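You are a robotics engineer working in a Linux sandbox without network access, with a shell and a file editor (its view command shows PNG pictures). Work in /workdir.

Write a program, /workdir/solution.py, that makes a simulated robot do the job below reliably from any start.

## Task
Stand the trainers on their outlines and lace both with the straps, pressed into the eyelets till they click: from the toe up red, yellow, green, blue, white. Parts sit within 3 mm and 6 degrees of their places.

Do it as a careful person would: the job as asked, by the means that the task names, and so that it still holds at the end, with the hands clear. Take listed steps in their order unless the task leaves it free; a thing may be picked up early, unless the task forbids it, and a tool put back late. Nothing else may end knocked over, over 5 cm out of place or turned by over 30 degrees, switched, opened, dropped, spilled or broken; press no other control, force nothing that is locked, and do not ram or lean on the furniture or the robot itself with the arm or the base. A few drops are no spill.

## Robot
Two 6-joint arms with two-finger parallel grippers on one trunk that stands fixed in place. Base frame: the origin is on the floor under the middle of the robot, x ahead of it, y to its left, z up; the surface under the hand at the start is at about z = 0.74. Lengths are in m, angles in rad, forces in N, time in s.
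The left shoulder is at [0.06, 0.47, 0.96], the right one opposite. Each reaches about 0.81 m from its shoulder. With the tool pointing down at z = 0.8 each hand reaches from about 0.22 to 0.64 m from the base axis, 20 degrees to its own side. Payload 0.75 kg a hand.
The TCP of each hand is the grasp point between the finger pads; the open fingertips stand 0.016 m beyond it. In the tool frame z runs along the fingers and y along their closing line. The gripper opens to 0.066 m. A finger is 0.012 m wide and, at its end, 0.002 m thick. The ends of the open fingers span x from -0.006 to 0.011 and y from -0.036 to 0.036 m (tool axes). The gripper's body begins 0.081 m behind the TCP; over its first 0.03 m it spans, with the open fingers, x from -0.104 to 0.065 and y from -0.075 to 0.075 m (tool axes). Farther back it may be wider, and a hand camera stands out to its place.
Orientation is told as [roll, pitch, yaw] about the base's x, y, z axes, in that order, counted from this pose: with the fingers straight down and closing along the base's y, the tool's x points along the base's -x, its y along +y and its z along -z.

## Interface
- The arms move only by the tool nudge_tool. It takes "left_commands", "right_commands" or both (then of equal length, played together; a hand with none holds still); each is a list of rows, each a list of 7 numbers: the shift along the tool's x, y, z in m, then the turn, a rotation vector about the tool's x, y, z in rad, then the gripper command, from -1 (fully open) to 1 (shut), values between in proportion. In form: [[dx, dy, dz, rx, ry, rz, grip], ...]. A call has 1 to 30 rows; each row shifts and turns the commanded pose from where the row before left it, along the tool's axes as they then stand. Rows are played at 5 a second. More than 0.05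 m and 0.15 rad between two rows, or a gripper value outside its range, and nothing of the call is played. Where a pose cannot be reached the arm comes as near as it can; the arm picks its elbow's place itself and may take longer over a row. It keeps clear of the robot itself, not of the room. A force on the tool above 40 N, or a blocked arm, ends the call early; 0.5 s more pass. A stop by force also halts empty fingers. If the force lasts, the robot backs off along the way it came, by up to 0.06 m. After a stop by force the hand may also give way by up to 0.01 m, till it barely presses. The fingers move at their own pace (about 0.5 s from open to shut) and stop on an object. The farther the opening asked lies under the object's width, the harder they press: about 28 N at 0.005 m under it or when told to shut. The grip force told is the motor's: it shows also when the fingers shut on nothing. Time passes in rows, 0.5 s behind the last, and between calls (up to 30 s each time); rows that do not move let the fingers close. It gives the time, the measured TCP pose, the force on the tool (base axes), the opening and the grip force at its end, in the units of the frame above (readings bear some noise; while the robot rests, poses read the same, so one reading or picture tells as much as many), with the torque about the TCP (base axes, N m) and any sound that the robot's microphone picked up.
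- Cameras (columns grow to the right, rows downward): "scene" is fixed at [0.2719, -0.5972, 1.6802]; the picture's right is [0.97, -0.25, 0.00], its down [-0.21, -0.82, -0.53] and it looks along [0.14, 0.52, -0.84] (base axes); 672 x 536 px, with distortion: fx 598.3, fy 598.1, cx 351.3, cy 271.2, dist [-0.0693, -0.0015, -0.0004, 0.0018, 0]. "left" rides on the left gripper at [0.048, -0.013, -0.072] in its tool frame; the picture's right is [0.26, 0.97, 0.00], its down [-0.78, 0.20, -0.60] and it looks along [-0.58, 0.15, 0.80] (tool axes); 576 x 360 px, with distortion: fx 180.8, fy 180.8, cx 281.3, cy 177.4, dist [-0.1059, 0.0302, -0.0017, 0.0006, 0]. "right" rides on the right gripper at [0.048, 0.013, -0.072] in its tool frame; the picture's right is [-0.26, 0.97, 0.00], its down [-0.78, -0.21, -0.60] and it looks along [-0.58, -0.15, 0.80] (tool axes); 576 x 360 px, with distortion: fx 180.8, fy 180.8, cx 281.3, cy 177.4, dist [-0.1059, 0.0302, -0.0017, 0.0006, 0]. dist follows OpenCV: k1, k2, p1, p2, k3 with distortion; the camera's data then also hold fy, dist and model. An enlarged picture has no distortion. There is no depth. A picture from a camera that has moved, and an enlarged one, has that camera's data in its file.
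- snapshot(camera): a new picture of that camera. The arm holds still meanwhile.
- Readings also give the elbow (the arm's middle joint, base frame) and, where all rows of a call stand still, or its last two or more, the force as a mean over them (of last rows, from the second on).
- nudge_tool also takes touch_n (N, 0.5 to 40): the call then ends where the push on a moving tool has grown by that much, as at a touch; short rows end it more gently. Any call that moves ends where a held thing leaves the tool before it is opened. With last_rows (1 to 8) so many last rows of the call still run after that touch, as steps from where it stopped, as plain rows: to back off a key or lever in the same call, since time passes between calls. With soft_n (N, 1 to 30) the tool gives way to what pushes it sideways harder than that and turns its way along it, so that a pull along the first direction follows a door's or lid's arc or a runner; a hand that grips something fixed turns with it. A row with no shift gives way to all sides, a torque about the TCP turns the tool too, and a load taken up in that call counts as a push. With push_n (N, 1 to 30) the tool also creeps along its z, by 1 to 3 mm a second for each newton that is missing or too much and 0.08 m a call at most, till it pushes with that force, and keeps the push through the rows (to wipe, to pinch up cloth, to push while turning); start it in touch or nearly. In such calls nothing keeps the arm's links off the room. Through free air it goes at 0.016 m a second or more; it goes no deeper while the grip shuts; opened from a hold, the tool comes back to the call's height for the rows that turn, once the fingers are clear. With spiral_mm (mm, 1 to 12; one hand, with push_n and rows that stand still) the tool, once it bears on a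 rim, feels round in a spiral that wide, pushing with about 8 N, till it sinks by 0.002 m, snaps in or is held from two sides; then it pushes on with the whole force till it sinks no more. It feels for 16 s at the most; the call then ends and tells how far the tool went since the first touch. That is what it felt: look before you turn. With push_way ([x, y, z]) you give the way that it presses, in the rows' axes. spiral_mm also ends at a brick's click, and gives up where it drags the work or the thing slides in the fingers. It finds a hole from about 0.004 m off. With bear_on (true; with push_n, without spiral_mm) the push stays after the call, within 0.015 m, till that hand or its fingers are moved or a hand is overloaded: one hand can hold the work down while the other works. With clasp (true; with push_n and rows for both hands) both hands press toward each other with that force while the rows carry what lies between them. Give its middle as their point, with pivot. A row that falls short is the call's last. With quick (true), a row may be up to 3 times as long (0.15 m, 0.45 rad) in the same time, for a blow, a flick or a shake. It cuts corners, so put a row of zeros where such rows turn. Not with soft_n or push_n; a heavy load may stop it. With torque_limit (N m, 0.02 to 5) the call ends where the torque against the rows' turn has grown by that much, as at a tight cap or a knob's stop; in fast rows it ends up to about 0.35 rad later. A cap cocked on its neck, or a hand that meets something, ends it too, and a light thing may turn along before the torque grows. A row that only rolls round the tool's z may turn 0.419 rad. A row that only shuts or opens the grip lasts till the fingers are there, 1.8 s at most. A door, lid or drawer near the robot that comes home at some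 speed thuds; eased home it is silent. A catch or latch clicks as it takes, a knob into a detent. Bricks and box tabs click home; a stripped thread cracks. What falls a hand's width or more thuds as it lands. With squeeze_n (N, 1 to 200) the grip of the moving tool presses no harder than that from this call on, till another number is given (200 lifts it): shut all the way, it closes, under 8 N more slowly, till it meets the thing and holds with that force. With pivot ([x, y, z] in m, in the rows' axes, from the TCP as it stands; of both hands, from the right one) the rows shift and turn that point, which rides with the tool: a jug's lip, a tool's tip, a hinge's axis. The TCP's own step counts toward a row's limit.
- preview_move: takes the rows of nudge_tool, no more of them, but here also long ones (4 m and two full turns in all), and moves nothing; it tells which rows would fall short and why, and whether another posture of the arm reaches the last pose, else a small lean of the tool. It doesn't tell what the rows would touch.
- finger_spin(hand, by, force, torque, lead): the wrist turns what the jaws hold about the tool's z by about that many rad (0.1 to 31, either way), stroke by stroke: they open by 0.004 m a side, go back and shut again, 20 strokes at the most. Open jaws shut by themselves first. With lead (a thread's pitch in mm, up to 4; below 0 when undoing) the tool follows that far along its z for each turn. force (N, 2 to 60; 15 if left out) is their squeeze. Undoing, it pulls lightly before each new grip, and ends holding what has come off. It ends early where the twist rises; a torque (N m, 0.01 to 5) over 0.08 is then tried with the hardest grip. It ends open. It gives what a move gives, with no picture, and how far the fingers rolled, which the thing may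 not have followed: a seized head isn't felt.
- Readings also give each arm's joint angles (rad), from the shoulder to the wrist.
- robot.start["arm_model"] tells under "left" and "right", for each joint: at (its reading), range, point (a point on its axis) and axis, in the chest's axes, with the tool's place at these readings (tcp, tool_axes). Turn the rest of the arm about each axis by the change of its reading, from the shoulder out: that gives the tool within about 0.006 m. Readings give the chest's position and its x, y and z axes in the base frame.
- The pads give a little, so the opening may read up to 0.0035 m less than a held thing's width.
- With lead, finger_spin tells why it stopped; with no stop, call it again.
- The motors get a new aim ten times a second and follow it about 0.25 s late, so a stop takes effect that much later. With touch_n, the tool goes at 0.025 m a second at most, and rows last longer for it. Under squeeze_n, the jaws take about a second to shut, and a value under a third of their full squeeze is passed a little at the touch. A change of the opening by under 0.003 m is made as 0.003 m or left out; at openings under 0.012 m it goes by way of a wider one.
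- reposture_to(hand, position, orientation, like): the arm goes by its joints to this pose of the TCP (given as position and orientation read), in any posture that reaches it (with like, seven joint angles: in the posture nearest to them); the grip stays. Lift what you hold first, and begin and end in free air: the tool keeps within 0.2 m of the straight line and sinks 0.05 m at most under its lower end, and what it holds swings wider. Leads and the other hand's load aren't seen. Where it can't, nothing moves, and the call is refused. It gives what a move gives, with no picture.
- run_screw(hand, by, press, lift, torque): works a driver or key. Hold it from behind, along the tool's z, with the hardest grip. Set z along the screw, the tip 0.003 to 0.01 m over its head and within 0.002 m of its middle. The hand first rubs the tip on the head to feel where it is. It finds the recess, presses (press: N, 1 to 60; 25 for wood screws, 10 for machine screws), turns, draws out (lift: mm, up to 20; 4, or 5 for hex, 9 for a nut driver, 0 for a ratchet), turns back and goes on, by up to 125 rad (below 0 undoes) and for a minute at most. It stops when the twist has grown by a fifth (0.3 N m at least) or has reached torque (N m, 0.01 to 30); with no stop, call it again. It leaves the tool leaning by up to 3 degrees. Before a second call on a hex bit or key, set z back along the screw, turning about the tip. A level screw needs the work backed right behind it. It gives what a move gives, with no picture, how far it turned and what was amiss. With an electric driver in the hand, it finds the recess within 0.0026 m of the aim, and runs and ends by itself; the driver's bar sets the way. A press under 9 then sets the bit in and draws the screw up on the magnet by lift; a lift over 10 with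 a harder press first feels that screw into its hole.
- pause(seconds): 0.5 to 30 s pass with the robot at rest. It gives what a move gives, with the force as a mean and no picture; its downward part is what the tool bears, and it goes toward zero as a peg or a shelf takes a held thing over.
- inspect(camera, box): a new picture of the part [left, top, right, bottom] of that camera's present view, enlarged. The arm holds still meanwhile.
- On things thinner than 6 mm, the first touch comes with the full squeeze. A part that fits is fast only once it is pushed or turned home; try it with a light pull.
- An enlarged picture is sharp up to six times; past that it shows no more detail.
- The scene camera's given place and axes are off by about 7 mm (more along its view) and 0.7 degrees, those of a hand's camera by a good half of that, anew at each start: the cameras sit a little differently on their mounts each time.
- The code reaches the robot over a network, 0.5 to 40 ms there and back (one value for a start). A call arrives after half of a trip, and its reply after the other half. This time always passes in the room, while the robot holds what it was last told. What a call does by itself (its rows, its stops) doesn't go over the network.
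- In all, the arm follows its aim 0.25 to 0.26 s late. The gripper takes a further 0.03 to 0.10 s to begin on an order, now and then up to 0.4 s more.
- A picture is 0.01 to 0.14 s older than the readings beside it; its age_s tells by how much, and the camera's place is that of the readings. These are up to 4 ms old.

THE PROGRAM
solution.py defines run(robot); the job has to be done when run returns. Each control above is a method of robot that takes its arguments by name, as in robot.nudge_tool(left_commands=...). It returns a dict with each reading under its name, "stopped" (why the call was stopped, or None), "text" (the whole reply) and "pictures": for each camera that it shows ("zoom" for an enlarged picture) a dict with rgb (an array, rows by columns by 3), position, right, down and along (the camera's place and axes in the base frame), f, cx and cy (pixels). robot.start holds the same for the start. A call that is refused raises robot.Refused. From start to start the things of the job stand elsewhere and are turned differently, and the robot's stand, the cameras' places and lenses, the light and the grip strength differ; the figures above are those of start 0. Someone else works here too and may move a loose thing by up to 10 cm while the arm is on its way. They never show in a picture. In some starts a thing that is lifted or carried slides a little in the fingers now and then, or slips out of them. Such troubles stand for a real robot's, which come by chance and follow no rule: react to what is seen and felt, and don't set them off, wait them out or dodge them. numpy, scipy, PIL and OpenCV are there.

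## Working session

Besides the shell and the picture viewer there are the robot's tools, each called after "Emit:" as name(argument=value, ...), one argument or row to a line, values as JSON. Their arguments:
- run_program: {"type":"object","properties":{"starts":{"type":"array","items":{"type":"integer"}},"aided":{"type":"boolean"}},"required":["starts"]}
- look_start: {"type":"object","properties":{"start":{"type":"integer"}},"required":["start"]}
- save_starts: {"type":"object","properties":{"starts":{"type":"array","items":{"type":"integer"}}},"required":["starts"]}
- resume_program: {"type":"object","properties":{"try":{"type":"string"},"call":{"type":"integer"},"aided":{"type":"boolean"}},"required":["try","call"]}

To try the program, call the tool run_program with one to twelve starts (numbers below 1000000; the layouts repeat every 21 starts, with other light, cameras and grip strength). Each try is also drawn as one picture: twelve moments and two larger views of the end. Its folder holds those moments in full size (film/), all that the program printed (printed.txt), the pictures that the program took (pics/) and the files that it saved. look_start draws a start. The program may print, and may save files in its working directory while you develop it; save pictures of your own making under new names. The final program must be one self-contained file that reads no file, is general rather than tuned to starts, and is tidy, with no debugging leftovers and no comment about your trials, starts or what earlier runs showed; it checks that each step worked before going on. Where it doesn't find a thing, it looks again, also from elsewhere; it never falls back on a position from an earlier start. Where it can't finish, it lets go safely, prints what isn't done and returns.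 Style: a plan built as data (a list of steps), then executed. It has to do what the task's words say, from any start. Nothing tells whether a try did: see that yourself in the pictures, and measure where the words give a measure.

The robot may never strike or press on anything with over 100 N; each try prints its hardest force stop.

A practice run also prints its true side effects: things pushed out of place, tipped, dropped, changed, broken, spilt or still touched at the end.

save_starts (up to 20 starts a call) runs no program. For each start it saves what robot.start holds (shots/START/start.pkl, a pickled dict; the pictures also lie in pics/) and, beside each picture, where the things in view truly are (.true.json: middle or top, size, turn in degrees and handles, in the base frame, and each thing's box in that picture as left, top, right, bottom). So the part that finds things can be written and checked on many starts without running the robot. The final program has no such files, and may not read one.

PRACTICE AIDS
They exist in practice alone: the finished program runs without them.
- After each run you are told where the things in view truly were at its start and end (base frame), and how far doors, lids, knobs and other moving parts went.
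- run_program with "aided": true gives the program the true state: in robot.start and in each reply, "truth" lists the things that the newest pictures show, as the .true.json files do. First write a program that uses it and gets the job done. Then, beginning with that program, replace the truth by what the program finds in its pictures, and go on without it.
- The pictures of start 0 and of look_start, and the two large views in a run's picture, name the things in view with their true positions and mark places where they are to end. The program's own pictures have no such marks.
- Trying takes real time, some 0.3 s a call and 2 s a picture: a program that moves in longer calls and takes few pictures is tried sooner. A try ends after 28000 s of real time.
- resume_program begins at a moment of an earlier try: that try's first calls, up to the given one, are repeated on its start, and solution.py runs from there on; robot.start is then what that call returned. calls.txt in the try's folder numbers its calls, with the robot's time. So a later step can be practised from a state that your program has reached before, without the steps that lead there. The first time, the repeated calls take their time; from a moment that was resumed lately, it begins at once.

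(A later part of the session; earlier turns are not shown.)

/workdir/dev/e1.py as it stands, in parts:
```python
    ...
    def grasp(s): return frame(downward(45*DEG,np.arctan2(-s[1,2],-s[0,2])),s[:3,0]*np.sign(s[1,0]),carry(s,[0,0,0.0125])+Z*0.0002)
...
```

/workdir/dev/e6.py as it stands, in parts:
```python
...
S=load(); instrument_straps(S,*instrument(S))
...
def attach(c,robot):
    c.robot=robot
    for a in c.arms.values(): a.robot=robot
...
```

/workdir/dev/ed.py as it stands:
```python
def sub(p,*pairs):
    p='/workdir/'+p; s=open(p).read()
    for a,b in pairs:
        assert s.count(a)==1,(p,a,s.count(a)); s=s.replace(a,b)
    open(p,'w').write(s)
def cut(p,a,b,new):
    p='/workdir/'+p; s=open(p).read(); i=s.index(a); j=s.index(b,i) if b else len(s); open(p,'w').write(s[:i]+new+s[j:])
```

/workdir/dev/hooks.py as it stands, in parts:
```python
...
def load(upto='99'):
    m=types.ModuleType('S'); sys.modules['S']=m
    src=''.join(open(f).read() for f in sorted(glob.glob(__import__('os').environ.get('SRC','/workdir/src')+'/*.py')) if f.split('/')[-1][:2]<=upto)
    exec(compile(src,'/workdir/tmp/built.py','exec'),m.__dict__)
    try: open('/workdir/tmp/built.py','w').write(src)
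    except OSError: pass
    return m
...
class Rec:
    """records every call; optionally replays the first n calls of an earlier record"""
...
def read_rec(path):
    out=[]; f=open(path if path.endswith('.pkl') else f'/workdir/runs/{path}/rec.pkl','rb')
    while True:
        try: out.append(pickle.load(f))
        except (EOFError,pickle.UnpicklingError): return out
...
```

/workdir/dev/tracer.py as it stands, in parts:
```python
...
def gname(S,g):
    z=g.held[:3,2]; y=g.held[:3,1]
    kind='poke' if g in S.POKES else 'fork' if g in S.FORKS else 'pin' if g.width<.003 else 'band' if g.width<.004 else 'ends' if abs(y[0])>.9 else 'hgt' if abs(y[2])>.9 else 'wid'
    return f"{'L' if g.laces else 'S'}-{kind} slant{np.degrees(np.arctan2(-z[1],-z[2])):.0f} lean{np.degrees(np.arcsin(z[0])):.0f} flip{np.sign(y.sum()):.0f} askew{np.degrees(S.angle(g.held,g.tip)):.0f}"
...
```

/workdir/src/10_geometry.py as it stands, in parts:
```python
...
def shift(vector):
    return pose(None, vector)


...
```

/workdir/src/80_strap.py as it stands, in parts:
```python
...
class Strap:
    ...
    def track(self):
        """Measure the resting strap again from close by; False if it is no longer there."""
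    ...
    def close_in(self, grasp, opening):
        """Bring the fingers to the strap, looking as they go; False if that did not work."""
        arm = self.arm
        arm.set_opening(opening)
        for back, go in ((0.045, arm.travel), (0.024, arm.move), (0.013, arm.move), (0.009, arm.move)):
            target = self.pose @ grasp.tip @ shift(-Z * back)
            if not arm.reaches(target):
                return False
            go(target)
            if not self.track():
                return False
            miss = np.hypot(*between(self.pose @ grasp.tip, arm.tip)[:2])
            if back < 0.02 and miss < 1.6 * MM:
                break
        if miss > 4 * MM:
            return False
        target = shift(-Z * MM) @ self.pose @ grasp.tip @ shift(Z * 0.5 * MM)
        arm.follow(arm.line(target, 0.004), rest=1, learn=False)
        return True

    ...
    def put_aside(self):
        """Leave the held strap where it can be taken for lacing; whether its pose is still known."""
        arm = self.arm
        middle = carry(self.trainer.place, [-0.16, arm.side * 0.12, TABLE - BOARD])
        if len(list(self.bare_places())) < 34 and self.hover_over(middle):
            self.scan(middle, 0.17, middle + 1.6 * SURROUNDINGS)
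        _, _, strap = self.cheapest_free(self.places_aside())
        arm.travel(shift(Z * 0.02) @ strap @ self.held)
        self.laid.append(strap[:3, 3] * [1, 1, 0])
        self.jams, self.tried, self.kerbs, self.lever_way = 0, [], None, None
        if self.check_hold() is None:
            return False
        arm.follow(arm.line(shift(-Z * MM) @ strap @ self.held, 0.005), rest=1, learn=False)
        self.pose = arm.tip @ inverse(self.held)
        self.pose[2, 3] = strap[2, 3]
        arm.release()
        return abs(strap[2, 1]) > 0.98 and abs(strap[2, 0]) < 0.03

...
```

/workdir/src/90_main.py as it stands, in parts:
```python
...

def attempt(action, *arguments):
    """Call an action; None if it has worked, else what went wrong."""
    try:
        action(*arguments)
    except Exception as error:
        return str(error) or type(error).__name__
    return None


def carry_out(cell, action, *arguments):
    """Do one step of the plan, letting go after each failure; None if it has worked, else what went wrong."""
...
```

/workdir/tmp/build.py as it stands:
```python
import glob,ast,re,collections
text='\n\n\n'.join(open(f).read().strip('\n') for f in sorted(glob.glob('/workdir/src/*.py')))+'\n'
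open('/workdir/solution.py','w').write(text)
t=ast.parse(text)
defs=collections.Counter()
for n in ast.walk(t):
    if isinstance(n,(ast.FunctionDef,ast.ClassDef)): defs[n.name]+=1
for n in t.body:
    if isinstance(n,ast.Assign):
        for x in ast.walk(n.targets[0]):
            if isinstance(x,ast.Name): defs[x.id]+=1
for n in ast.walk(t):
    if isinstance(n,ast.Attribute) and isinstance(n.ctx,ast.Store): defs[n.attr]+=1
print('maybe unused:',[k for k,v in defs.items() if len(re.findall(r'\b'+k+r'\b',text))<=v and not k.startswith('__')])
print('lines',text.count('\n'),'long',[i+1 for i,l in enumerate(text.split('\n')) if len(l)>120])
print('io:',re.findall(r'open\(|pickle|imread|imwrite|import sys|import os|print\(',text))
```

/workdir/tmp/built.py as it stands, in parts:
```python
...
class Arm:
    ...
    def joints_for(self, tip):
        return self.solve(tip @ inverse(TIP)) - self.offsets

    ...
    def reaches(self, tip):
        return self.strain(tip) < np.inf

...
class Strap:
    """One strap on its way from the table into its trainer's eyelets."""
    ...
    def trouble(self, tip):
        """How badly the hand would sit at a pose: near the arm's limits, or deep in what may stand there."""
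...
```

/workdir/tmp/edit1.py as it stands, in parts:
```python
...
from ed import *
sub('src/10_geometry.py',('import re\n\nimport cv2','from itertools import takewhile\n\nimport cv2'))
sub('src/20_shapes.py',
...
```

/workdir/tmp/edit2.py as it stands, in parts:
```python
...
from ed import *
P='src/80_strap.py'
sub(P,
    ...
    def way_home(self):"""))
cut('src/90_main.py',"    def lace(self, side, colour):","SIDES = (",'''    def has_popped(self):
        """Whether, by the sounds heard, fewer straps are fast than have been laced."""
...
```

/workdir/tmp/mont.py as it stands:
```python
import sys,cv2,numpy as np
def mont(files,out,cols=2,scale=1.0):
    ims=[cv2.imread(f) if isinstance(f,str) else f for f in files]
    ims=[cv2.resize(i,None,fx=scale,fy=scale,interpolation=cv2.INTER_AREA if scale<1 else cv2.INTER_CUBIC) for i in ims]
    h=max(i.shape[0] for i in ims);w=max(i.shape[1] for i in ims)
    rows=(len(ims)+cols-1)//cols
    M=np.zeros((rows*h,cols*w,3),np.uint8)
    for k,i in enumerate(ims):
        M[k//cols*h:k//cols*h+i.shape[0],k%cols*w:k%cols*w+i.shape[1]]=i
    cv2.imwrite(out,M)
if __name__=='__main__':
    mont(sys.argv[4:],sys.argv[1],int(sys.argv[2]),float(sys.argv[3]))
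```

```bash
cd /workdir; python3 - <<'E'
import pickle,numpy as np
np.set_printoptions(precision=3,suppress=True,linewidth=200)
R=pickle.load(open('runs/083_start143/rec.pkl','rb'))
print(type(R),len(R)); print(R[-1] if not isinstance(R,dict) else R.keys())
E
sed -n 1,60p dev/hooks.py; awk 'NR>=332 && NR<=350' runs/083_start143/calls.txt | cut -c1-200
```

```text
<class 'tuple'> 3
{'stopped': None, 'text': 't: 0.0\nleft_position: [0.2868, 0.0438, 1.0468]\nleft_orientation: [0.013, 0.005, 0.0]\nleft_contact_force: [0.8, 0.1, 0.9]\nleft_moment: [0.09, 0.04, 0.02]\nleft_gripper_width: 0.0661\nleft_finger_force: 0.0\nleft_joint angles: [1.082, 0.469, 0.0, 0.948, 0.0, 1.738, 1.08]\nleft_elbow: [0.1491, 0.3031, 1.1999]\nright_position: [0.3067, -0.1771, 1.079]\nright_orientation: [-0.008, 0.005, 0.002]\nright_contact_force: [-0.1, -1.1, -0.1]\nright_moment: [0.0, -0.02, 0.0]\nright_gripper_width: 0.0661\nright_finger_force: 0.1\nright_joint angles: [0.871, 0.089, 0.0, 1.398, -0.002, 1.663, 0.869]\nright_elbow: [0.115, -0.4041, 1.254]\nchest position: [-0.0, 0.0001, 0.9601]\nchest axes: [[1.0, 0.0004, 0.0], [-0.0004, 1.0, 0.0], [0.0, 0.0, 1.0]]', 't': 0.0, 'left_position': [0.2868, 0.0438, 1.0468], 'left_orientation': [0.013, 0.005, 0.0], 'left_contact_force': [0.8, 0.1, 0.9], 'left_moment': [0.09, 0.04, 0.02], 'left_gripper_width': 0.0661, 'left_finger_force': 0.0, 'left_joint angles': [1.082, 0.469, 0.0, 0.948, 0.0, 1.738, 1.08], 'left_elbow': [0.1491, 0.3031, 1.1999], 'right_position': [0.3067, -0.1771, 1.079], 'right_orientation': [-0.008, 0.005, 0.002], 'right_contact_force': [-0.1, -1.1, -0.1], 'right_moment': [0.0, -0.02, 0.0], 'right_gripper_width': 0.0661, 'right_finger_force': 0.1, 'right_joint angles': [0.871, 0.089, 0.0, 1.398, -0.002, 1.663, 0.869], 'right_elbow':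 [0.115, -0.4041, 1.254], 'chest position': [-0.0, 0.0001, 0.9601], 'chest axes': [[1.0, 0.0004, 0.0], [-0.0004, 1.0, 0.0], [0.0, 0.0, 1.0]], 'truth': [{'name': 'washed left trainer', 'centre': [0.58, -0.241, 0.801], 'size': [0.112, 0.305, 0.122], 'yaw': 89.0, 'tilt': 0, 'foot_top_z': [0.74, 0.862]}, {'name': 'washed right trainer', 'centre': [0.556, 0.181, 0.801], 'size': [0.112, 0.305, 0.122], 'yaw': 91.0, 'tilt': 0, 'foot_top_z': [0.74, 0.862]}, {'name': 'red lace strap', 'centre': [0.337, -0.104, 0.744], 'size': [0.056, 0.009, 0.024], 'yaw': 40.0, 'tilt': 90, 'foot_top_z': [0.74, 0.749]}, {'name': 'yellow lace strap', 'centre': [0.649, -0.339, 0.744], 'size': [0.061, 0.009, 0.024], 'yaw': 59.0, 'tilt': 90, 'foot_top_z': [0.74, 0.749]}, {'name': 'green lace strap', 'centre': [0.439, -0.339, 0.757], 'size': [0.063, 0.009, 0.024], 'yaw': 20.0, 'tilt': 1, 'foot_top_z': [0.745, 0.769]}, {'name': 'blue lace strap', 'centre': [0.565, -0.363, 0.757], 'size': [0.064, 0.009, 0.024], 'yaw': -90.0, 'tilt': 0, 'foot_top_z': [0.745, 0.769]}, {'name': 'white lace strap', 'centre': [0.294, -0.277, 0.744], 'size': [0.067, 0.009, 0.024], 'yaw': 144.0, 'tilt': 90, 'foot_top_z': [0.74, 0.749]}, {'name': 'red lace strap', 'centre': [0.321, 0.269, 0.744], 'size': [0.056, 0.009, 0.024], 'yaw': -137.0, 'tilt': 90, 'foot_top_z': [0.74, 0.749]}, {'name': 'yellow lace strap', 'centre': [0.582, 0.427, 0.744], 'size': [0.061, 0.009, 0.024], 'yaw': 94.0, 'tilt': 90, 'foot_top_z': [0.74, 0.749]}, {'name': 'green lace strap', 'centre': [0.605, 0.303, 0.757], 'size': [0.063, 0.009, 0.024], 'yaw': -90.0, 'tilt': 0, 'foot_top_z': [0.745, 0.769]}, {'name': 'blue lace strap', 'centre': [0.324, 0.128, 0.744], 'size': [0.064, 0.009, 0.024], 'yaw': 52.0, 'tilt': 90, 'foot_top_z': [0.74, 0.749]}, {'name': 'tongue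 of the washed right trainer', 'centre': [0.557, 0.182, 0.828], 'handles': [[0.603, 0.184, 0.858]], 'moves': 'turns', 'axis': [0.01, -1.0, 0.0], 'pivot': [0.507, 0.182, 0.804], 'now': -0.0, 'shut_open': [0.0, 50.0]}, {'name': 'tongue of the washed left trainer', 'centre': [0.581, -0.243, 0.828], 'handles': [[0.627, -0.244, 0.858]], 'moves': 'turns', 'axis': [-0.01, -1.0, 0.0], 'pivot': [0.531, -0.243, 0.804], 'now': -0.0, 'shut_open': [0.0, 50.0]}], 'pictures': {'scene': {'position': array([-0.256, -1.748,  2.059]), 'right': array([ 0.92 , -0.391,  0.   ]), 'down': array([-0.208, -0.49 , -0.847]), 'along': array([ 0.331,  0.779, -0.532]), 'f': 696.4, 'cx': 351.3, 'cy': 271.2, 'fy': 696.2, 'dist': array([-0.069, -0.002, -0.   ,  0.002,  0.   ]), 'model': 'radial', 'age_s': 0.119, 'rgb': array([137,  80,  78, ...,  66,  96, 130], shape=(572389,), dtype=uint8)}, 'right': {'position': array([ 0.259, -0.166,  1.152]), 'right': array([ 0.254,  0.967, -0.009]), 'down': array([ 0.778, -0.199,  0.596]), 'along': array([ 0.574, -0.158, -0.803]), 'f': 180.8, 'cx': 281.3, 'cy': 177.4, 'fy': 180.8, 'dist': array([-0.106,  0.03 , -0.002,  0.001,  0.   ]), 'model': 'radial', 'age_s': 0.051, 'rgb': array([137,  80,  78, ...,  66,  96, 130], shape=(309607,), dtype=uint8)}, 'left': {'position': array([0.24, 0.03, 1.12]), 'right': array([-0.255,  0.967,  0.013]), 'down': array([0.779, 0.198, 0.595]), 'along': array([ 0.573,  0.162, -0.803]), 'f': 180.8, 'cx': 281.3, 'cy': 177.4, 'fy': 180.8, 'dist': array([-0.106,  0.03 , -0.002,  0.001,  0.   ]), 'model': 'radial', 'age_s': 0.034, 'rgb': array([137,  80,  78, ...,  66,  96, 130], shape=(261261,), dtype=uint8)}}, 'arm_model': {'left': {'at': [1.08158, 0.47019, 0.0, 0.94702, 0.00017, 1.738, 1.07966], 'range': [[-3.05433, 3.05433], [-1.81514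, 1.22173], [0.0, 0.0], [0.03491, 3.10669], [-3.05433, 3.05433], [-1.8326, 2.19911], [-3.05433, 3.05433]], 'point': [[0.06, 0.47, -0.048], [0.06, 0.47, 0.0], [0.06, 0.47, 0.0], [0.1488, 0.3031, 0.2405], [0.2417, 0.1287, 0.2711], [0.2881, 0.0414, 0.2864], [0.2874, 0.0427, 0.1816]], 'axis': [[0.0, 0.0, -1.0], [0.8827, 0.4699, 0.0], [0.0, 0.0, 0.0], [0.8827, 0.4699, 0.0], [-0.4643, 0.8724, -0.153], [0.8828, 0.4698, -0.0002], [0.0065, -0.0119, 0.9999]], 'slides': [False, False, False, False, False, False, False], 'tcp': [0.2869, 0.0438, 0.0866], 'tool_axes': [[-1.0, 0.0012, 0.0057], [0.0013, 0.9999, 0.0119], [-0.0057, 0.0119, -0.9999]]}, 'right': {'at': [0.87144, 0.08866, 0.0, 1.39871, -0.00105, 1.66382, 0.86865], 'range': [[-3.05433, 3.05433], [-1.81514, 1.22173], [0.0, 0.0], [0.03491, 3.10669], [-3.05433, 3.05433], [-1.8326, 2.19911], [-3.05433, 3.05433]], 'point': [[0.06, -0.47, -0.0481], [0.06, -0.47, 0.0], [0.06, -0.47, 0.0], [0.1153, -0.4043, 0.2936], [0.2436, -0.2518, 0.3102], [0.3077, -0.1755, 0.3185], [0.3071, -0.1763, 0.2138]], 'axis': [[0.0, 0.0, 1.0], [-0.7653, 0.6437, 0.0], [0.0, 0.0, 0.0], [-0.7653, 0.6437, 0.0], [0.6414, 0.7626, 0.0833], [-0.7652, 0.6437, -0.001], [-0.0054, -0.008, -1.0]], 'slides': [False, False, False, False, False, False, False], 'tcp': [0.3067, -0.1771, 0.1188], 'tool_axes': [[-1.0, -0.0019, 0.0046], [-0.002, 1.0, -0.008], [-0.0046, -0.008, -1.0]]}}}
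"""development hooks: save pictures with overlays, log moves"""
import sys,glob,types,pickle,time,cv2,numpy as np
np.set_printoptions(precision=4,suppress=True,linewidth=200)
def load(upto='99'):
    m=types.ModuleType('S'); sys.modules['S']=m
    src=''.join(open(f).read() for f in sorted(glob.glob(__import__('os').environ.get('SRC','/workdir/src')+'/*.py')) if f.split('/')[-1][:2]<=upto)
    exec(compile(src,'/workdir/tmp/built.py','exec'),m.__dict__)
    try: open('/workdir/tmp/built.py','w').write(src)
    except OSError: pass
    return m
N=[0]
def overlay(S,pic,items,name,save=True):
    im=pic.rgb[...,::-1].copy()
    for shape,where in items:
        P,n=shape.outline(pic,where)
        uv=pic.project(S.carry(where,P))
        for u in uv[pic.shows(uv)]: cv2.circle(im,tuple((u*8).astype(int)),5,(255,0,255),-1,cv2.LINE_AA,3)
    N[0]+=1
    if save: cv2.imwrite(f'o{N[0]:03d}_{name}.jpg',im,[1,90])
    return im
def six(S,a,b):
    d=S.between(a,b); return f'{(d[:3]*1e3).round(1)} {np.degrees(d[3:]).round(1)}'
def truthT(S,t,flip=1):
    R=S.rot(S.Z*np.radians(t['yaw']))@(S.rot(S.X*flip*np.pi/2) if t['tilt']>45 else np.eye(3))
    return S.pose(R,np.array(t['centre'])-R@[0,0,.0032])
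class Rec:
    """records every call; optionally replays the first n calls of an earlier record"""
    def __init__(s,robot,replay=None,n=0):
        s.robot=robot; s.out=open('rec.pkl','wb'); s.k=0; s.n=n; s.Refused=getattr(robot,'Refused',Exception)
        s.old=read_rec(replay) if replay else None
        s.start=unpack(s.old[0][2]) if replay else robot.start
        s.put('start',{},s.start)
    def put(s,name,kw,r):
        if 'pictures' in r: r=dict(r,pictures={c:dict(p,rgb=cv2.imencode('.png',p['rgb'],[cv2.IMWRITE_PNG_COMPRESSION,1])[1]) for c,p in r['pictures'].items()})
        pickle.dump((name,kw,r),s.out); s.out.flush()
    def __getattr__(s,name):
        def call(**kw):
            s.k+=1
            if s.k<=s.n:
                assert s.old[s.k][0]==name,(s.k,name,s.old[s.k][0]); pickle.dump(s.old[s.k],s.out); return unpack(s.old[s.k][2])
            r=getattr(s.robot,name)(**kw); s.put(name,kw,r); return r
        return call
def unpack(r):
    return dict(r,pictures={c:dict(p,rgb=cv2.imdecode(p['rgb'],1)) for c,p in r['pictures'].items()}) if 'pictures' in r else r
def read_rec(path):
    out=[]; f=open(path if path.endswith('.pkl') else f'/workdir/runs/{path}/rec.pkl','rb')
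    while True:
        try: out.append(pickle.load(f))
        except (EOFError,pickle.UnpicklingError): return out
def plot(series,size=(260,200),title=''):
    """series: list of (x,y,bgr)"""
    im=np.full((size[1],size[0],3),255,np.uint8); xs=np.concatenate([s[0] for s in series]); ys=np.concatenate([s[1] for s in series])
    fx=lambda x:(10+(np.array(x)-xs.min())/(np.ptp(xs)+1e-9)*(size[0]-20)).astype(int); fy=lambda y:(size[1]-15-(np.array(y)-ys.min())/(np.ptp(ys)+1e-9)*(size[1]-35)).astype(int)
    cv2.line(im,(int(fx(0)),0),(int(fx(0)),999),(200,)*3); cv2.line(im,(0,int(fy(0))),(999,int(fy(0))),(200,)*3)
    for x,y,c in series:
        for u,v in zip(fx(x),fy(y)): cv2.circle(im,(int(u),int(v)),2,c,-1)
    cv2.putText(im,f'{title} y {ys.min():.1f}..{ys.max():.1f}',(2,11),0,.38,(0,0,0)); cv2.putText(im,f'x {xs.min():.1f}..{xs.max():.1f}',(2,size[1]-3),0,.38,(0,0,0)); cv2.rectangle(im,(0,0),(size[0]-1,size[1]-1),(0,0,0))
    return im
sys.path.insert(0,'/workdir/tmp')
from mont import mont
332 350.9 s inspect
333 351.0 s inspect
334 351.1 s inspect
335 351.3 s preview_move
336 358.0 s nudge_tool
337 358.9 s nudge_tool
338 360.1 s nudge_tool
339 361.1 s nudge_tool
340 362.2 s nudge_tool
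341 363.3 s nudge_tool
342 363.4 s preview_move
343 369.9 s nudge_tool
344 369.9 s inspect
345 370.0 s inspect
346 370.2 s preview_move
347 377.0 s nudge_tool
348 378.3 s nudge_tool
349 379.5 s nudge_tool
350 380.4 s nudge_tool
```

```bash
cd /workdir; cat > tmp/rj.py <<'E'
import sys; sys.path.insert(0,'/workdir/dev')
from hooks import *
np.set_printoptions(precision=3,suppress=True,linewidth=220)
R=read_rec(sys.argv[1]); h=sys.argv[2]
for k in range(int(sys.argv[3]),int(sys.argv[4])+1):
    n,kw,r=R[k]
    if n not in('nudge_tool','reposture_to','pause'): continue
    rows=kw.get(h+'_commands',[])
    print(k,n[:5],r['t'],len(rows),np.array(r[h+'_position']),np.degrees(r[h+'_orientation']).round(),np.array(r[h+'_joint angles']),r[h+'_contact_force'],(r['stopped'] or '')[:18])
E
python3 tmp/rj.py 083_start143 left 329 352; python3 - <<'E'
import sys; sys.path.insert(0,'/workdir/dev')
import e6,glob,pickle,numpy as np
c,k=pickle.load(open(glob.glob('/workdir/runs/083_start143/ck10*')[0],'rb')); a=c.arms['left']; print(a.crank,a.limits,a.offsets,a.lag.T)
E
```

```text
329 nudge 345.4 0 [-0.012  0.213  1.014] [   3.  -28. -110.] [ 1.862 -0.613  0.     2.349 -0.028  0.909 -0.038] [0.9, 2.1, -1.5] 
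331 nudge 350.9 24 [0.577 0.426 0.925] [ -1.  -2. -10.] [ 0.08   0.597  0.     1.141  0.016  1.375 -0.094] [-23.5, 1.2, -3.4] 
336 nudge 358.0 30 [0.585 0.393 0.828] [  -8.  -19. -180.] [ 0.175  1.14   0.     0.482 -0.08   1.859 -2.998] [-25.6, 5.7, 1.4] 
337 nudge 358.9 2 [0.594 0.39  0.838] [ -7. -16. 180.] [ 0.176  1.138  0.     0.442 -0.077  1.852 -2.995] [-30.3, 4.7, -0.8] stopped in row 2 (
338 nudge 360.1 3 [0.6   0.392 0.831] [ -8. -14. 180.] [ 0.178  1.148  0.     0.443 -0.096  1.817 -2.993] [17.5, -2.8, 0.4] stopped in row 3 (
339 nudge 361.1 3 [0.597 0.391 0.823] [ -8. -15. 180.] [ 0.18   1.155  0.     0.459 -0.094  1.813 -2.993] [34.3, -6.1, -4.4] stopped in row 3 (
340 nudge 362.2 2 [0.6   0.39  0.836] [ -8. -14. 180.] [ 0.18   1.141  0.     0.44  -0.093  1.827 -2.991] [-26.8, 4.9, -1.8] stopped in row 2 (
341 nudge 363.3 3 [0.599 0.39  0.825] [ -8. -15. 180.] [ 0.18   1.152  0.     0.457 -0.093  1.805 -2.995] [26.2, -4.4, -2.0] stopped in row 3 (
343 nudge 369.9 30 [0.583 0.44  0.942] [ 0. -3. -8.] [ 0.056  0.583  0.     1.11   0.002  1.396 -0.091] [26.8, -1.7, 2.4] 
347 nudge 377.0 30 [0.597 0.389 0.831] [ -8. -15. 180.] [ 0.182  1.147  0.     0.447 -0.087  1.829 -2.993] [17.3, -3.3, -2.3] stopped in row 30 
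348 nudge 378.3 3 [0.598 0.389 0.827] [ -8. -15. 180.] [ 0.182  1.15   0.     0.452 -0.089  1.813 -2.995] [20.0, -3.3, 1.8] stopped in row 3 (
349 nudge 379.5 3 [0.596 0.389 0.823] [ -8. -15. 180.] [ 0.182  1.15   0.     0.468 -0.087  1.806 -2.995] [-22.4, 4.4, -3.0] stopped in row 3 (
350 nudge 380.4 2 [0.599 0.388 0.826] [ -8. -14. 180.] [ 0.182  1.152  0.     0.452 -0.089  1.808 -2.995] [25.6, -4.6, -1.7] stopped in row 2 (
351 nudge 381.5 3 [0.598 0.388 0.829] [ -8. -15. 180.] [ 0.182  1.15   0.     0.447 -0.087  1.819 -2.995] [18.6, -3.5, 1.8] stopped in row 3 (
0.1960073599119806 [[-3.0503 -1.8111  0.296  -3.0503  0.1    -3.0503]
 [ 3.0503  1.2177  3.1027  3.0503  2.1951  3.0503]] [ 0.      0.0009  0.0003  0.0086  0.0417 -0.066 ] [[ 0.0018 -0.0086 -0.002   0.0098  0.0028 -0.0024]
 [ 0.0015  0.0204  0.0066  0.0023  0.002   0.0028]]
```

View /workdir/runs/083_start143/o134_scan14.jpg

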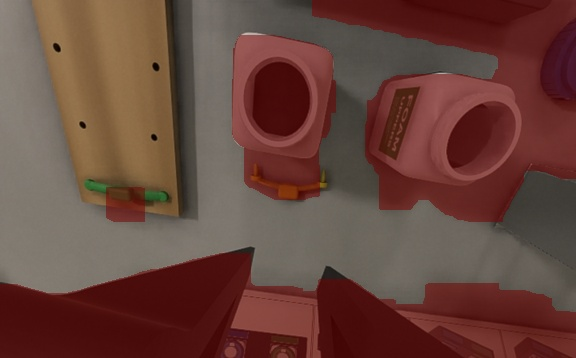

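```bash
cd /workdir; grep -A14 "scene_hints yellow strap of the right" runs/075_start143/printed.txt runs/083_start101/printed.txt | cut -c1-190 | sed 's/runs.//;s/.printed.txt//' | grep -v track; mkdir -p tmp/rp; cd tmp/rp; cat > ../rank.py <<'E'
import sys,glob,pickle; sys.path.insert(0,'/workdir/dev')
import e6; from e6 import *
run,ck=sys.argv[1:3]
f=glob.glob(f'/workdir/runs/{run}/ck{ck}*')[0]; c,k=pickle.load(open(f,'rb')); r=Rec(None,run,10**6); r.k=int(f.split('call')[1].split('_')[0]); attach(c,r)
def cf(s,options):
    o=sorted((x for x in options if x[0]<np.inf),key=lambda x:x[0]); pickle.dump((c_copy(),),open('st.pkl','wb')) if 0 else 0
    for x in o[:int(sys.argv[3])]:
        t=x[1][0]; print(f'{x[0]:.2f}',gname(S,x[3]),'z',t[:3,2].round(2),'x',t[:3,0].round(2),'elbow',s.arm.joints_for(t)[2].round(2),s.arm.joints_for(t@S.shift(-S.Z*.045))[2].round(2),'trouble',round(s.trouble(t),2))
    raise Stop
S.Strap.cheapest_free=cf
try: getattr(c,S.PLAN[k][0])(*S.PLAN[k][1:])
except Stop: pass
E
python3 ../rank.py 083_start143 10 22; cat /workdir/src/75_grasps.py
```

```text
075_start143:348s scene_hints yellow strap of the right trainer [[(0.568), (0.414)], [(0.778), (0.123)], [(0.566), (0.463)], [(0.415), (0.313)]]
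075_start143-354s confirm True sup 0.95/157 [0.572 0.428 0.744] yaw94 up[1.   0.07 0.  ]
075_start143-   grasp S-hgt slant90 lean46 flip-1 askew15 trouble 13.40 kerb -50.0 jams 0
075_start143-366s pinch True w10.1
075_start143-368s ease 30 -> 25.5
075_start143-368s check_hold True w10.1 sup 0.94/153 [2.3 0.5 0.1] [ 1.3  3.6 -0.4]
075_start143-368s lift True w10.1
075_start143-382s check_hold True w9.9 sup 0.96/175 [1.5 0.2 0.1] [0.4 1.7 1.4]
075_start143-388s put_aside True [0.399 0.17  0.744] yaw-60 up[-0.87 -0.49  0.02]
075_start143-   grasp L-ends slant54 lean0 flip1 askew0 trouble 0.00 kerb -99.0 jams 0
--
083_start101:315s scene_hints yellow strap of the right trainer [[(0.571), (0.44)], [(0.596), (0.269)], [(0.771), (0.078)], [(0.596), (0.339)]]
083_start101-   SCAN 0.14 left bare places 47 -> 47
083_start101-321s confirm True sup 0.96/156 [0.571 0.428 0.743] yaw94 up[1.   0.07 0.01]
083_start101-   grasp S-hgt slant90 lean38 flip-1 askew12 trouble 1.49 kerb -50.0 jams 0
083_start101-331s pinch True w10.0
083_start101-332s ease 30 -> 27.5
083_start101-332s check_hold True w10.0 sup 0.93/154 [ 2.7 -0.1  0. ] [ 0.5  3.2 -1.1]
083_start101-332s lift True w10.0
083_start101-344s check_hold True w10.0 sup 0.96/163 [ 2.6 -0.   0. ] [ 0.8  3.  -1. ]
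083_start101-350s put_aside True [0.402 0.176 0.744] yaw-160 up[-0.34  0.94 -0.  ]
083_start101-   grasp L-ends slant54 lean0 flip1 askew0 trouble 0.00 kerb -99.0 jams 0
345s scene_hints yellow strap of the right trainer [[(0.567), (0.415)], [(0.778), (0.125)], [(0.564), (0.464)], [(0.415), (0.318)]]
   SCAN 0.14 left bare places 37 -> 37
351s confirm True sup 0.95/156 [0.571 0.428 0.744] yaw94 up[1.   0.07 0.  ]
2.22 S-pin slant70 lean0 flip-1 askew10 z [-0.35  0.15 -0.93] x [ 0.94  0.07 -0.34] elbow 0.73 0.44 trouble 1.34
2.51 S-hgt slant90 lean38 flip-1 askew12 z [-0.05  0.63 -0.78] x [-0.15 -0.77 -0.62] elbow 0.96 0.87 trouble 1.88
2.54 S-hgt slant90 lean38 flip-1 askew0 z [-0.04  0.62 -0.79] x [ 0.06 -0.79 -0.62] elbow 1.0 0.92 trouble 2.21
3.20 S-hgt slant90 lean38 flip-1 askew12 z [-0.03  0.63 -0.78] x [ 0.26 -0.74 -0.62] elbow 1.01 0.93 trouble 2.57
3.38 S-hgt slant90 lean46 flip-1 askew0 z [-0.05  0.72 -0.69] x [ 0.05 -0.69 -0.72] elbow 0.9 0.79 trouble 3.04
3.44 S-hgt slant90 lean46 flip-1 askew10 z [-0.06  0.73 -0.68] x [ 0.23 -0.66 -0.72] elbow 0.87 0.74 trouble 2.8
3.61 S-pin slant70 lean0 flip-1 askew15 z [-0.33  0.07 -0.94] x [ 0.92 -0.18 -0.34] elbow 0.79 0.58 trouble 2.99
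3.85 S-hgt slant90 lean46 flip-1 askew10 z [-0.03  0.73 -0.68] x [-0.13 -0.68 -0.72] elbow 0.92 0.81 trouble 3.21
3.88 S-pin slant70 lean0 flip-1 askew0 z [-0.34 -0.02 -0.94] x [ 0.94  0.07 -0.34] elbow 0.81 0.6 trouble 3.4
4.08 S-ends slant78 lean0 flip-1 askew15 z [-0.2   0.04 -0.98] x [ 0.96 -0.19 -0.21] elbow 0.91 0.8 trouble 3.63
4.15 S-hgt slant90 lean38 flip1 askew12 z [-0.03  0.63 -0.78] x [-0.26  0.74  0.62] elbow 0.99 0.91 trouble 3.52
4.19 S-hgt slant90 lean28 flip-1 askew14 z [ 0.02  0.49 -0.87] x [ 0.29 -0.83 -0.47] elbow 1.16 1.12 trouble 3.57
4.22 S-pin slant70 lean0 flip-1 askew15 z [-0.36 -0.1  -0.93] x [ 0.92 -0.18 -0.34] elbow 0.77 0.54 trouble 3.19
4.24 S-hgt slant90 lean28 flip-1 askew0 z [-0.03  0.47 -0.88] x [ 0.06 -0.88 -0.47] elbow 1.1 1.04 trouble 3.92
4.24 S-hgt slant90 lean28 flip-1 askew14 z [-0.08  0.49 -0.87] x [-0.17 -0.87 -0.47] elbow 1.0 0.92 trouble 3.62
4.27 S-band slant90 lean0 flip1 askew18 z [-0.17 -0.   -0.99] x [-0.02  1.    0.  ] elbow 1.04 0.96 trouble 3.52
4.34 S-pin slant70 lean0 flip-1 askew15 z [-0.32 -0.11 -0.94] x [ 0.89  0.31 -0.34] elbow 0.86 0.7 trouble 3.71
4.38 S-hgt slant90 lean28 flip1 askew0 z [-0.03  0.47 -0.88] x [-0.06  0.88  0.47] elbow 1.08 1.03 trouble 4.06
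4.42 S-hgt slant90 lean38 flip1 askew0 z [-0.04  0.62 -0.79] x [-0.06  0.79  0.62] elbow 0.98 0.9 trouble 4.09
4.48 S-pin slant70 lean0 flip-1 askew15 z [-0.37  0.06 -0.93] x [ 0.89  0.31 -0.34] elbow 0.8 0.56 trouble 3.46
4.48 S-hgt slant90 lean28 flip1 askew14 z [-0.08  0.49 -0.87] x [0.17 0.87 0.47] elbow 1.0 0.92 trouble 3.86
4.73 S-band slant90 lean0 flip-1 askew18 z [-0.17 -0.   -0.99] x [ 0.02 -1.   -0.  ] elbow 1.04 0.96 trouble 3.98
# ------------------------------------------------------------------ grasps

class Grasp:
    """Where the tip goes in a strap's axes, and where it sits once the fingers have shut.

    A grasp that laces can carry the strap straight into the eyelets; with any
    other the strap is first laid where such a grasp is possible.
    """

    def __init__(self, held, width, laces=False, cost=0.0, askew=(0, 0)):
        self.held, self.width, self.laces, self.cost = held, width, laces, cost
        yaw, roll = askew
        self.tip = pose(rot(Y * yaw) @ held[:3, :3] @ rot(X * roll), held[:3, 3])


def slanted(slant, flip):
    """A tip that closes along a strap, slanted from over it toward its side, and its pad's points in millimetres."""
    low = 4.95 * abs(np.cos(slant)) - 4.07
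    tip = frame([0, -np.sin(slant), -np.cos(slant)], flip * X, [0, low * MM, 0])
    back, across = np.mgrid[0:12:25j, 0:1:41j].reshape(2, -1)
    pad = np.c_[(9.9 + 0.538 * back) * across - 4.95 - 0.339 * back, 0 * back, -back]
    return tip, carry(tip, pad * MM).T / MM


def by_the_ends(slant, flip):
    """Pinch the block's ends just above the band."""
    tip, (_, y, z) = slanted(slant, flip)
    band = 6.6 + 1.7 * np.sqrt(np.maximum(1 - (y / 3.23) ** 2, 0))
    return shift(Z * MM * ((band - z)[abs(y) < 3.23].max() + 0.2)) @ tip


def by_the_pin(x, slant, flip):
    """Pinch a pin of a lying strap just under its head."""
    tip, (_, y, z) = slanted(slant, flip)
    return shift([x, 0, -MM * (z[abs(y) < 3.9].max() + 0.3)]) @ tip


def across_the_block(down, closing, lean):
    """Pinch two long faces of the block, leaning along the strap."""
    depth = 4.07 - 4.95 * abs(np.sin(lean)) if down[1] else 1.5
    return frame(down * np.cos(lean) + X * np.sin(lean), closing,
                 BLOCK + MM * (down * depth + X * 2.5 * np.sin(lean)))


def by_the_band(end, flip, lean):
    """Pinch the band of a lying strap between the block and a head."""
    slope = rot(Y * end * 12 * DEG)
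    return frame(slope @ [np.sin(lean), -np.cos(lean), 0], flip * slope[:, 2],
                 MM * np.array([15 * end, 4.95 * abs(np.sin(lean)) - 4.07, 5.5]))


def all_grasps(colour):
    length, width, height = 2 * BLOCK_HALF
    grasps = [Grasp(by_the_ends(slant * DEG, flip), length, True, cost) for slant, flip, cost in (
        (54, 1, 0), (50, 1, 0.01), (60, 1, 0.02), (46, 1, 0.03), (66, 1, 0.1), (54, -1, 0.15), (46, -1, 0.2))]
    for flip in (1, -1):
        plain = [(by_the_ends(slant * DEG, flip), length, 0.0008 * abs(slant - 75))
                 for slant in (0, 25, 44, 54, 66, 78, 90, 102)]
        for lean in (0, -15, 15, -28, 28, -38, 38, -46, 46):
            plain += [(across_the_block(-Y, flip * Z, lean * DEG), height, 0.0008 * abs(lean)),
                      (across_the_block(-Z, flip * Y, lean * DEG), width, 0.0008 * abs(lean)),
                      (across_the_block(Z, flip * Y, lean * DEG), width, 0.0008 * abs(lean))]
        plain += [(by_the_band(end, flip, lean * DEG), 3.4 * MM, 0.15 + 0.002 * abs(lean))
                  for end in (1, -1) for lean in (0, -12, 12)]
        plain += [(by_the_pin(end * PIN_SPAN[colour] / 2, slant * DEG, flip), 2.9 * MM, 0.15 + 0.001 * abs(slant - 95))
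                  for end in (1, -1) for slant in (60, 70, 90, 105, 120, 135)]
        grasps += [Grasp(held, size, False, 0.3 + cost + (abs(yaw) + (1.5 if size > 3 * MM else 4) * abs(roll)) / 100,
                         (yaw * DEG, roll * DEG))
                   for held, size, cost in plain for yaw in (0, -15, 15) for roll in (0, -10, 10)]
    return grasps


GRASPS = {colour: all_grasps(colour) for colour in COLOURS}
FORKS = [Grasp(turned(np.eye(4), Y * lean * DEG) @ frame(-Z, flip * Y, Z * 2.2 * MM), 2 * BLOCK_HALF[1],
               cost=0.04 * abs(lean)) for lean in (0, -15, 15, -25, 25) for flip in (1, -1)]
POKES = [Grasp(frame(downward(slant * DEG, 90 * DEG), flip * Z, [0, -BLOCK_HALF[1], 12 * MM]), 0)
         for slant in (69, 58, 80) for flip in (1, -1)]
HALF_TURN = pose(rot(Z * np.pi))
PLAY = 0.01


def finger_corners(opening, backs):
    """The corners of both fingers at these distances behind their ends."""
    return np.vstack([lump[4:] for back in backs for lump in finger_solid(opening, back).lumps])


REACHING = np.vstack([HAND, finger_corners(0.026, (0.035, 0.05, 0.065, 0.08))])
FINGER_ENDS = {width: finger_corners(width + PLAY, (0, 0.005, 0.01, 0.016, 0.024, 0.035))
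               for width in {grasp.width for grasp in GRASPS[COLOURS[0]]}}
```

```bash
cd /workdir; python3 - <<'E'
import glob,cv2,numpy as np
fs=[sorted(glob.glob(f'runs/083_start{n}/*scan17.jpg'))[k] for n,k in((98,0),(98,3),(150,1),(97,0),(101,0),(1010,0))]
ims=[cv2.resize(cv2.imread(f),(480,300)) for f in fs]
cv2.imwrite('tmp/m.png',np.vstack([np.hstack(ims[:3]),np.hstack(ims[3:])]))
E
```

```text
(no output)
```

View /workdir/tmp/m.png

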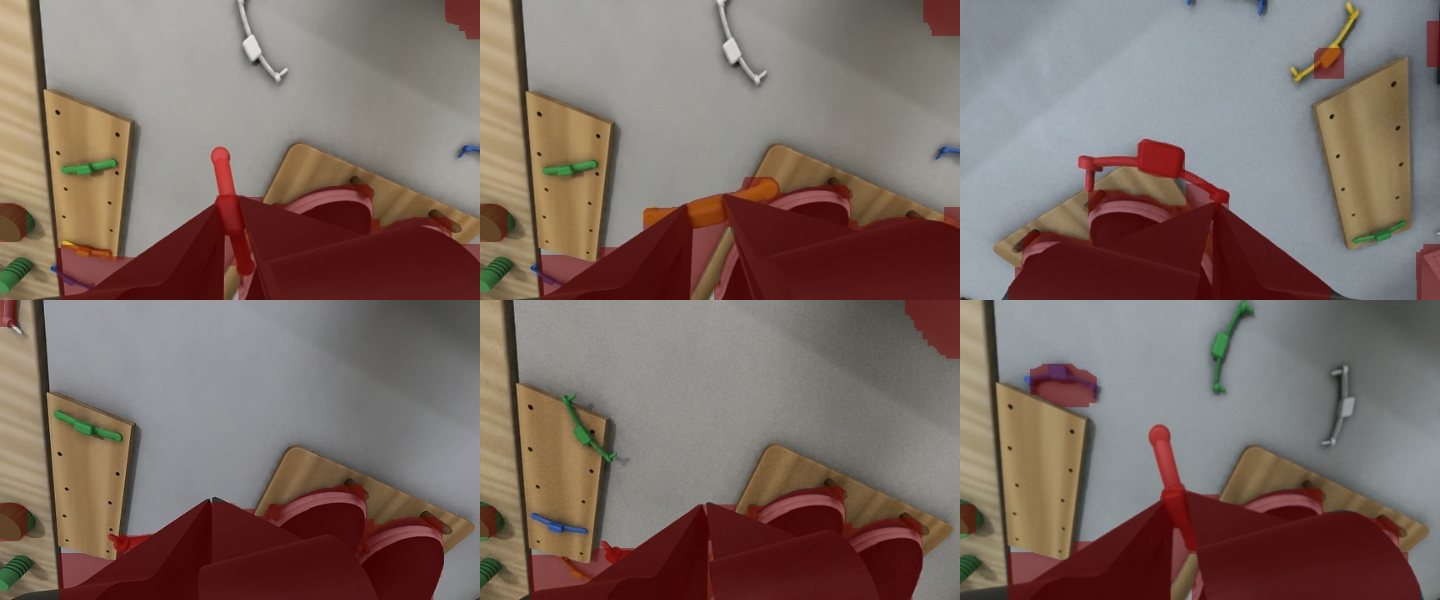

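```bash
cd /workdir; python3 - <<'E'
import sys; sys.path.insert(0,'dev')
from ed import *
sub('src/80_strap.py',("< 34 and","< 25 and"),("""            target = self.pose @ grasp.tip @ shift(-Z * back)
            if not arm.reaches(target):
                return False
            go(target)
            if not self.track():
                return False
""","""            if attempt(go, self.pose @ grasp.tip @ shift(-Z * back)) or not self.track():
                return False
"""))
A='''def attempt(action, *arguments):
    """Call an action; None if it has worked, else what went wrong."""
    try:
        action(*arguments)
    except Exception as error:
        return str(error) or type(error).__name__
    return None


'''
sub('src/90_main.py',(A,''))
s=open('src/10_geometry.py').read(); print(s[:1300])
E
cat src/70_trainer.py
```

```text
"""Stand two trainers on their outlines and lace them with press-in straps.

Every part is found by fitting its outline to enlarged pictures, so that it is
known relative to the fingers that are about to touch it.  Lengths are in
metres unless a name or a factor MM says otherwise.
"""
from copy import copy
from itertools import product, takewhile

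import cv2
import numpy as np
from scipy.interpolate import CubicSpline
from scipy.optimize import least_squares
from scipy.spatial.transform import Rotation

MM = 0.001
DEG = np.pi / 180
X, Y, Z = np.eye(3)
TABLE = 0.74
WORKSPACE = np.array([[0.18, -0.5, TABLE], [0.82, 0.58, TABLE + 0.03]])
CLEAR = TABLE + 0.175


class Failed(Exception):
    """A step did not work."""


# ---------------------------------------------------------------- geometry

def unit(v):
    v = np.asarray(v, float)
    return v / np.linalg.norm(v, axis=-1, keepdims=True)


def rot(vector):
    return cv2.Rodrigues(np.asarray(vector, float))[0]


def rotvec(matrix):
    return Rotation.from_matrix(matrix[:3, :3]).as_rotvec()


def pose(rotation=None, place=None):
    out = np.eye(4)
    if rotation is not None:
        out[:3, :3] = rotation
    if place is not None:
        out[:3, 3] = place
    return out


def shift(vector):
    return pose(None, vector)


def
# ---------------------------------------------------------------- trainers

class Trainer:
    """One trainer, its outline, and the arm on its side, in whose eyes both are known."""

    def __init__(self, cell, arm):
        self.cell, self.arm = cell, arm
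        self.name = "right trainer" if arm.side > 0 else "left trainer"
        self.eyelets, self.outline = Eyelets(arm.side > 0), Outline(arm.side > 0)
        self.middle = self.eyelets.points.mean(0)
        self.pose = self.place = self.place_in_scene = self.outline_fits = self.grasp = None
        self.seats = {colour: flat(*pair.mean(0) + Z * SEAT_HEIGHT, 90 * DEG)
                      for colour, pair in zip(COLOURS, self.eyelets.pairs)}
        self.laced = []

    def outline_on(self, board):
        return board @ shift(Y * self.arm.side * OUTLINES_APART / 2)

    def fit_outline(self, guess):
        """The outline as the hand's camera sees it, if it is about where the guess has it."""
        picture = self.arm.look(carry(guess, self.outline.points), 0.025)
        for reach in (0.03, 0.008):
            fit = Fit(picture, self.outline, "paint", guess, spread(20, 4), reach, 0.05)
            guess = fit.pose
        return fit if fit.support > 0.75 and fit.count > 80 else None

    def find_outline(self):
        """Measure the outline from several sides, which also calibrates the arm."""
        guess = in_scene = self.outline_on(self.cell.board)
        fits, inward = [], -self.arm.side * DEG
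        for reach in (0.012, 0.004):
            in_scene = Fit(self.cell.scene, self.outline, "paint", in_scene,
                           spread([8, 8, 0.1], [0.1, 0.1, 3]), reach, 0.05).pose
        for tilt, azimuth, distance, roll in ((25, 40, 0.25, 70), (35, 35, 0.27, 0), (30, 10, 0.33, -40),
                                              (45, 0, 0.3, 0), (40, 20, 0.33, 30), (50, 10, 0.27, -20)):
            if not self.arm.view(guess[:3, 3], tilt * DEG, azimuth * inward, distance, roll * inward, 24 * DEG):
                continue
            fit = self.fit_outline(guess)
            if not fit and not fits:
                board = spot_board(self.arm.look(guess[:3, 3], 0.2))
                fit = None if board is None else self.fit_outline(self.outline_on(board))
            if fit:
                fits.append(fit)
                guess = learn_offsets(self.arm, fits, [])
            if len(fits) == 4:
                break
        if len(fits) < 2:
            raise Failed(f"the outline of the {self.name} was not seen")
        self.place, self.place_in_scene, self.outline_fits = guess, in_scene, fits

    def fit(self, picture, guess, doubt):
        """Fit the eyelets that the straps laced so far leave in view."""
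        picture = copy(picture)
        for colour in self.laced:
            picture.hide(STRAPS[colour], guess @ self.seats[colour])
        return fit_eyelets(picture, self.eyelets, guess, doubt)

    def track(self, guess, doubt=spread(5, 3)):
        """The trainer's pose by its eyelets, if it is still about where it was."""
        fit = self.fit(self.arm.look(carry(guess, self.eyelets.points), 0.016), guess, doubt)
        return fit if fit.support > 0.7 - 0.03 * len(self.laced) and fit.count > 100 - 16 * len(self.laced) else None

    def find(self):
        """Find the trainer afresh: where it last was, else by the scene camera, else by looking round."""
        def beside(x, y):
            return shift(Z * (TABLE - BOARD)) @ self.place @ shift([x, self.arm.side * y, 0])

        def hints():
            yield self.pose
            for afresh in (False, True):
                seen = spot_eyelets(self.cell.survey(afresh), self.eyelets,
                                    carry(self.to_scene @ beside(0, 0.14), self.middle), 0.19)
                yield None if seen is None else inverse(self.to_scene) @ seen
            for x, y in ((0, 0.14), (-0.12, 0.14), (0, 0), (0, 0.26), (-0.12, 0.26)):
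                yield beside(x, y)

        def guesses(near):
            if self.laced:
                yield self.pose
            for radius in (0.075, 0.15):
                yield find_eyelets(self.arm.look(near, radius), self.eyelets, near, radius + 0.04)

        for hint in hints():
            if hint is None:
                continue
            near = carry(hint, self.middle)
            if not self.arm.view(near, 35 * DEG, np.clip(yaw_of(hint), -40 * DEG, 40 * DEG), 0.19):
                continue
            for guess in guesses(near):
                is_own = guess is not None and self.arm.side * between(self.place, guess)[1] > -0.06
                fit = self.track(guess, spread(10, 8)) if is_own else None
                if fit:
                    self.pose = fit.pose
                    return fit
        raise Failed(f"the {self.name} was not found")

    @property
    def to_scene(self):
        """What turns a pose as this arm knows it into one as the scene camera sees it."""
        return self.place_in_scene @ inverse(self.place)

    def is_home(self):
        """Whether it stands flat between its pegs, which leave it about 2 mm of play."""
        off = between(self.place, self.pose)
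        return (np.hypot(*off[:2]) < 8 * MM and abs(off[2]) < 6 * MM
                and np.hypot(*off[3:5]) < (1.7 + 0.3 * len(self.laced)) * DEG and abs(off[5]) < 3 * DEG)

    def view(self):
        """Bring the camera over the straps; False if it cannot get there."""
        self.arm.set_opening(FULL_OPENING)
        return self.arm.view(carry(self.pose, self.middle), 25 * DEG, 0, 0.15)

    def way_home(self):
        """The shift that would set it in the very middle of its outline."""
        return (carry(self.place, self.middle) - carry(self.pose, self.middle)) * [1, 1, 0]

    def take(self):
        """Pinch the nearer eyelet flap over the trainer's middle; False if it had moved."""
        arm = self.arm
        grasps = [frame(downward(tilt * DEG, 0), Y, [0.014, arm.side * 0.0297, 0.096]) for tilt in (30, 20, 10, 40)]
        self.grasp = min(grasps, key=lambda grasp: sum(
            arm.strain(shift(Z * height) @ where @ grasp) for where in (self.pose, self.place) for height in (0, 0.06)))
        arm.set_opening(0.027)
        for back, go in ((0.04, arm.travel), (0.026, arm.move), (0.016, arm.move)):
            go(self.pose @ self.grasp @ shift(-Z * back))
            fit = self.track(self.pose)
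            if not fit:
                return False
            self.pose = fit.pose
            if back < 0.03 and np.hypot(*between(self.pose @ self.grasp, arm.tip)[:2]) < 2 * MM:
                break
        arm.move(self.pose @ self.grasp @ shift(Z * MM), stride=0.004, learn=False)
        arm.work_fingers(0)
        fit = self.track(self.pose)
        if not fit or not 0.0145 < arm.opening < 0.024:
            return False
        self.pose = fit.pose
        off = between(self.pose @ self.grasp, arm.tip)
        return abs(off[0]) < 6 * MM and off[2] > -4 * MM

    def carry_to(self, where, stride=0.012, **options):
        """Move the held trainer to a pose and see how it sits then; False if it has slipped."""
        arm = self.arm
        held = inverse(arm.tip) @ self.pose
        arm.move(where @ inverse(held), stride=stride, **options)
        fit = self.track(arm.tip @ held, spread(5, 5)) if arm.opening > 0.012 else None
        if fit:
            self.pose = fit.pose
        return fit is not None

    def set_down(self):
        """Lift the held trainer over the pegs and lower it between them; False if it slipped."""
        over = 0.052
        level = flat(*self.pose[:2, 3], BOARD + over, yaw_of(self.pose))
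        if not (self.carry_to(shift(Z * 0.02) @ self.pose, 0.006) and self.carry_to(level)
                and self.carry_to(shift(Z * over) @ self.place, 0.02)):
            return False
        for x, y in ((-0.5, 0), (-0.5, 3), (-0.5, -3), (-3.5, 0), (2.5, 0)):
            aim = self.place @ shift([x * MM, y * MM, 0])
            for height in (0.044, 0.038, 0.033, 0.028):
                if not self.carry_to(shift(Z * height) @ aim, 0.004):
                    return False
                off = between(aim, self.pose)
                if np.hypot(*off[:2]) < 1.3 * MM and abs(off[5]) < 0.4 * DEG:
                    break
            if not self.carry_to(shift(-Z * 0.006) @ aim, 0.005, learn=False):
                return False
            if between(self.place, self.pose)[2] < 6 * MM:
                return True
            if not self.carry_to(shift(Z * over) @ self.place, 0.008):
                return False
        return False

    def let_go(self):
        arm = self.arm
        arm.rest()
        arm.work_fingers(0.027)
        arm.ease(-0.035 * arm.tip[:3, 2], 0.012)

    def measure(self):
        """Find the outline and the trainer, and calibrate the arm by both."""
        self.find_outline()
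        fit = self.find()
        self.place = learn_offsets(self.arm, self.outline_fits, [fit])
        self.pose = self.arm.tip @ self.arm.mount @ inverse(fit.picture.pose) @ fit.pose

    def stand(self):
        """Stand the trainer on its outline."""
        for _ in range(4):
            self.arm.set_opening(FULL_OPENING)
            self.find()
            if self.is_home():
                return
            lag = self.arm.lag.copy()
            if self.take():
                self.set_down()
            self.arm.lag = lag
            self.let_go()
        raise Failed(f"the {self.name} is not on its outline")
```

```bash
cd /workdir; python3 - <<'E'
import sys; sys.path.insert(0,'dev')
from ed import *
sub('src/10_geometry.py',('''    """A step did not work."""

''','''    """A step did not work."""


def attempt(action, *arguments):
    """Call an action; None if it has worked, else what went wrong."""
    try:
        action(*arguments)
    except Exception as error:
        return str(error) or type(error).__name__
    return None

'''))
E
python3 tmp/build.py; cp solution.py tmp/solution_v2.py; grep -n "def close_in" -A 20 solution.py
```

```text
maybe unused: []
lines 2156 long []
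io: ['print(', 'print(', 'print(']
1721:    def close_in(self, grasp, opening):
1722-        """Bring the fingers to the strap, looking as they go; False if that did not work."""
1723-        arm = self.arm
1724-        arm.set_opening(opening)
1725-        for back, go in ((0.045, arm.travel), (0.024, arm.move), (0.013, arm.move), (0.009, arm.move)):
1726-            if attempt(go, self.pose @ grasp.tip @ shift(-Z * back)) or not self.track():
1727-                return False
1728-            miss = np.hypot(*between(self.pose @ grasp.tip, arm.tip)[:2])
1729-            if back < 0.02 and miss < 1.6 * MM:
1730-                break
1731-        if miss > 4 * MM:
1732-            return False
1733-        target = shift(-Z * MM) @ self.pose @ grasp.tip @ shift(Z * 0.5 * MM)
1734-        arm.follow(arm.line(target, 0.004), rest=1, learn=False)
1735-        return True
1736-
1737-    def pinch(self, grasp):
1738-        """Shut the fingers on the strap; False if that did not work."""
1739-        arm = self.arm
1740-        if not self.close_in(grasp, grasp.width + PLAY):
1741-            return False
```

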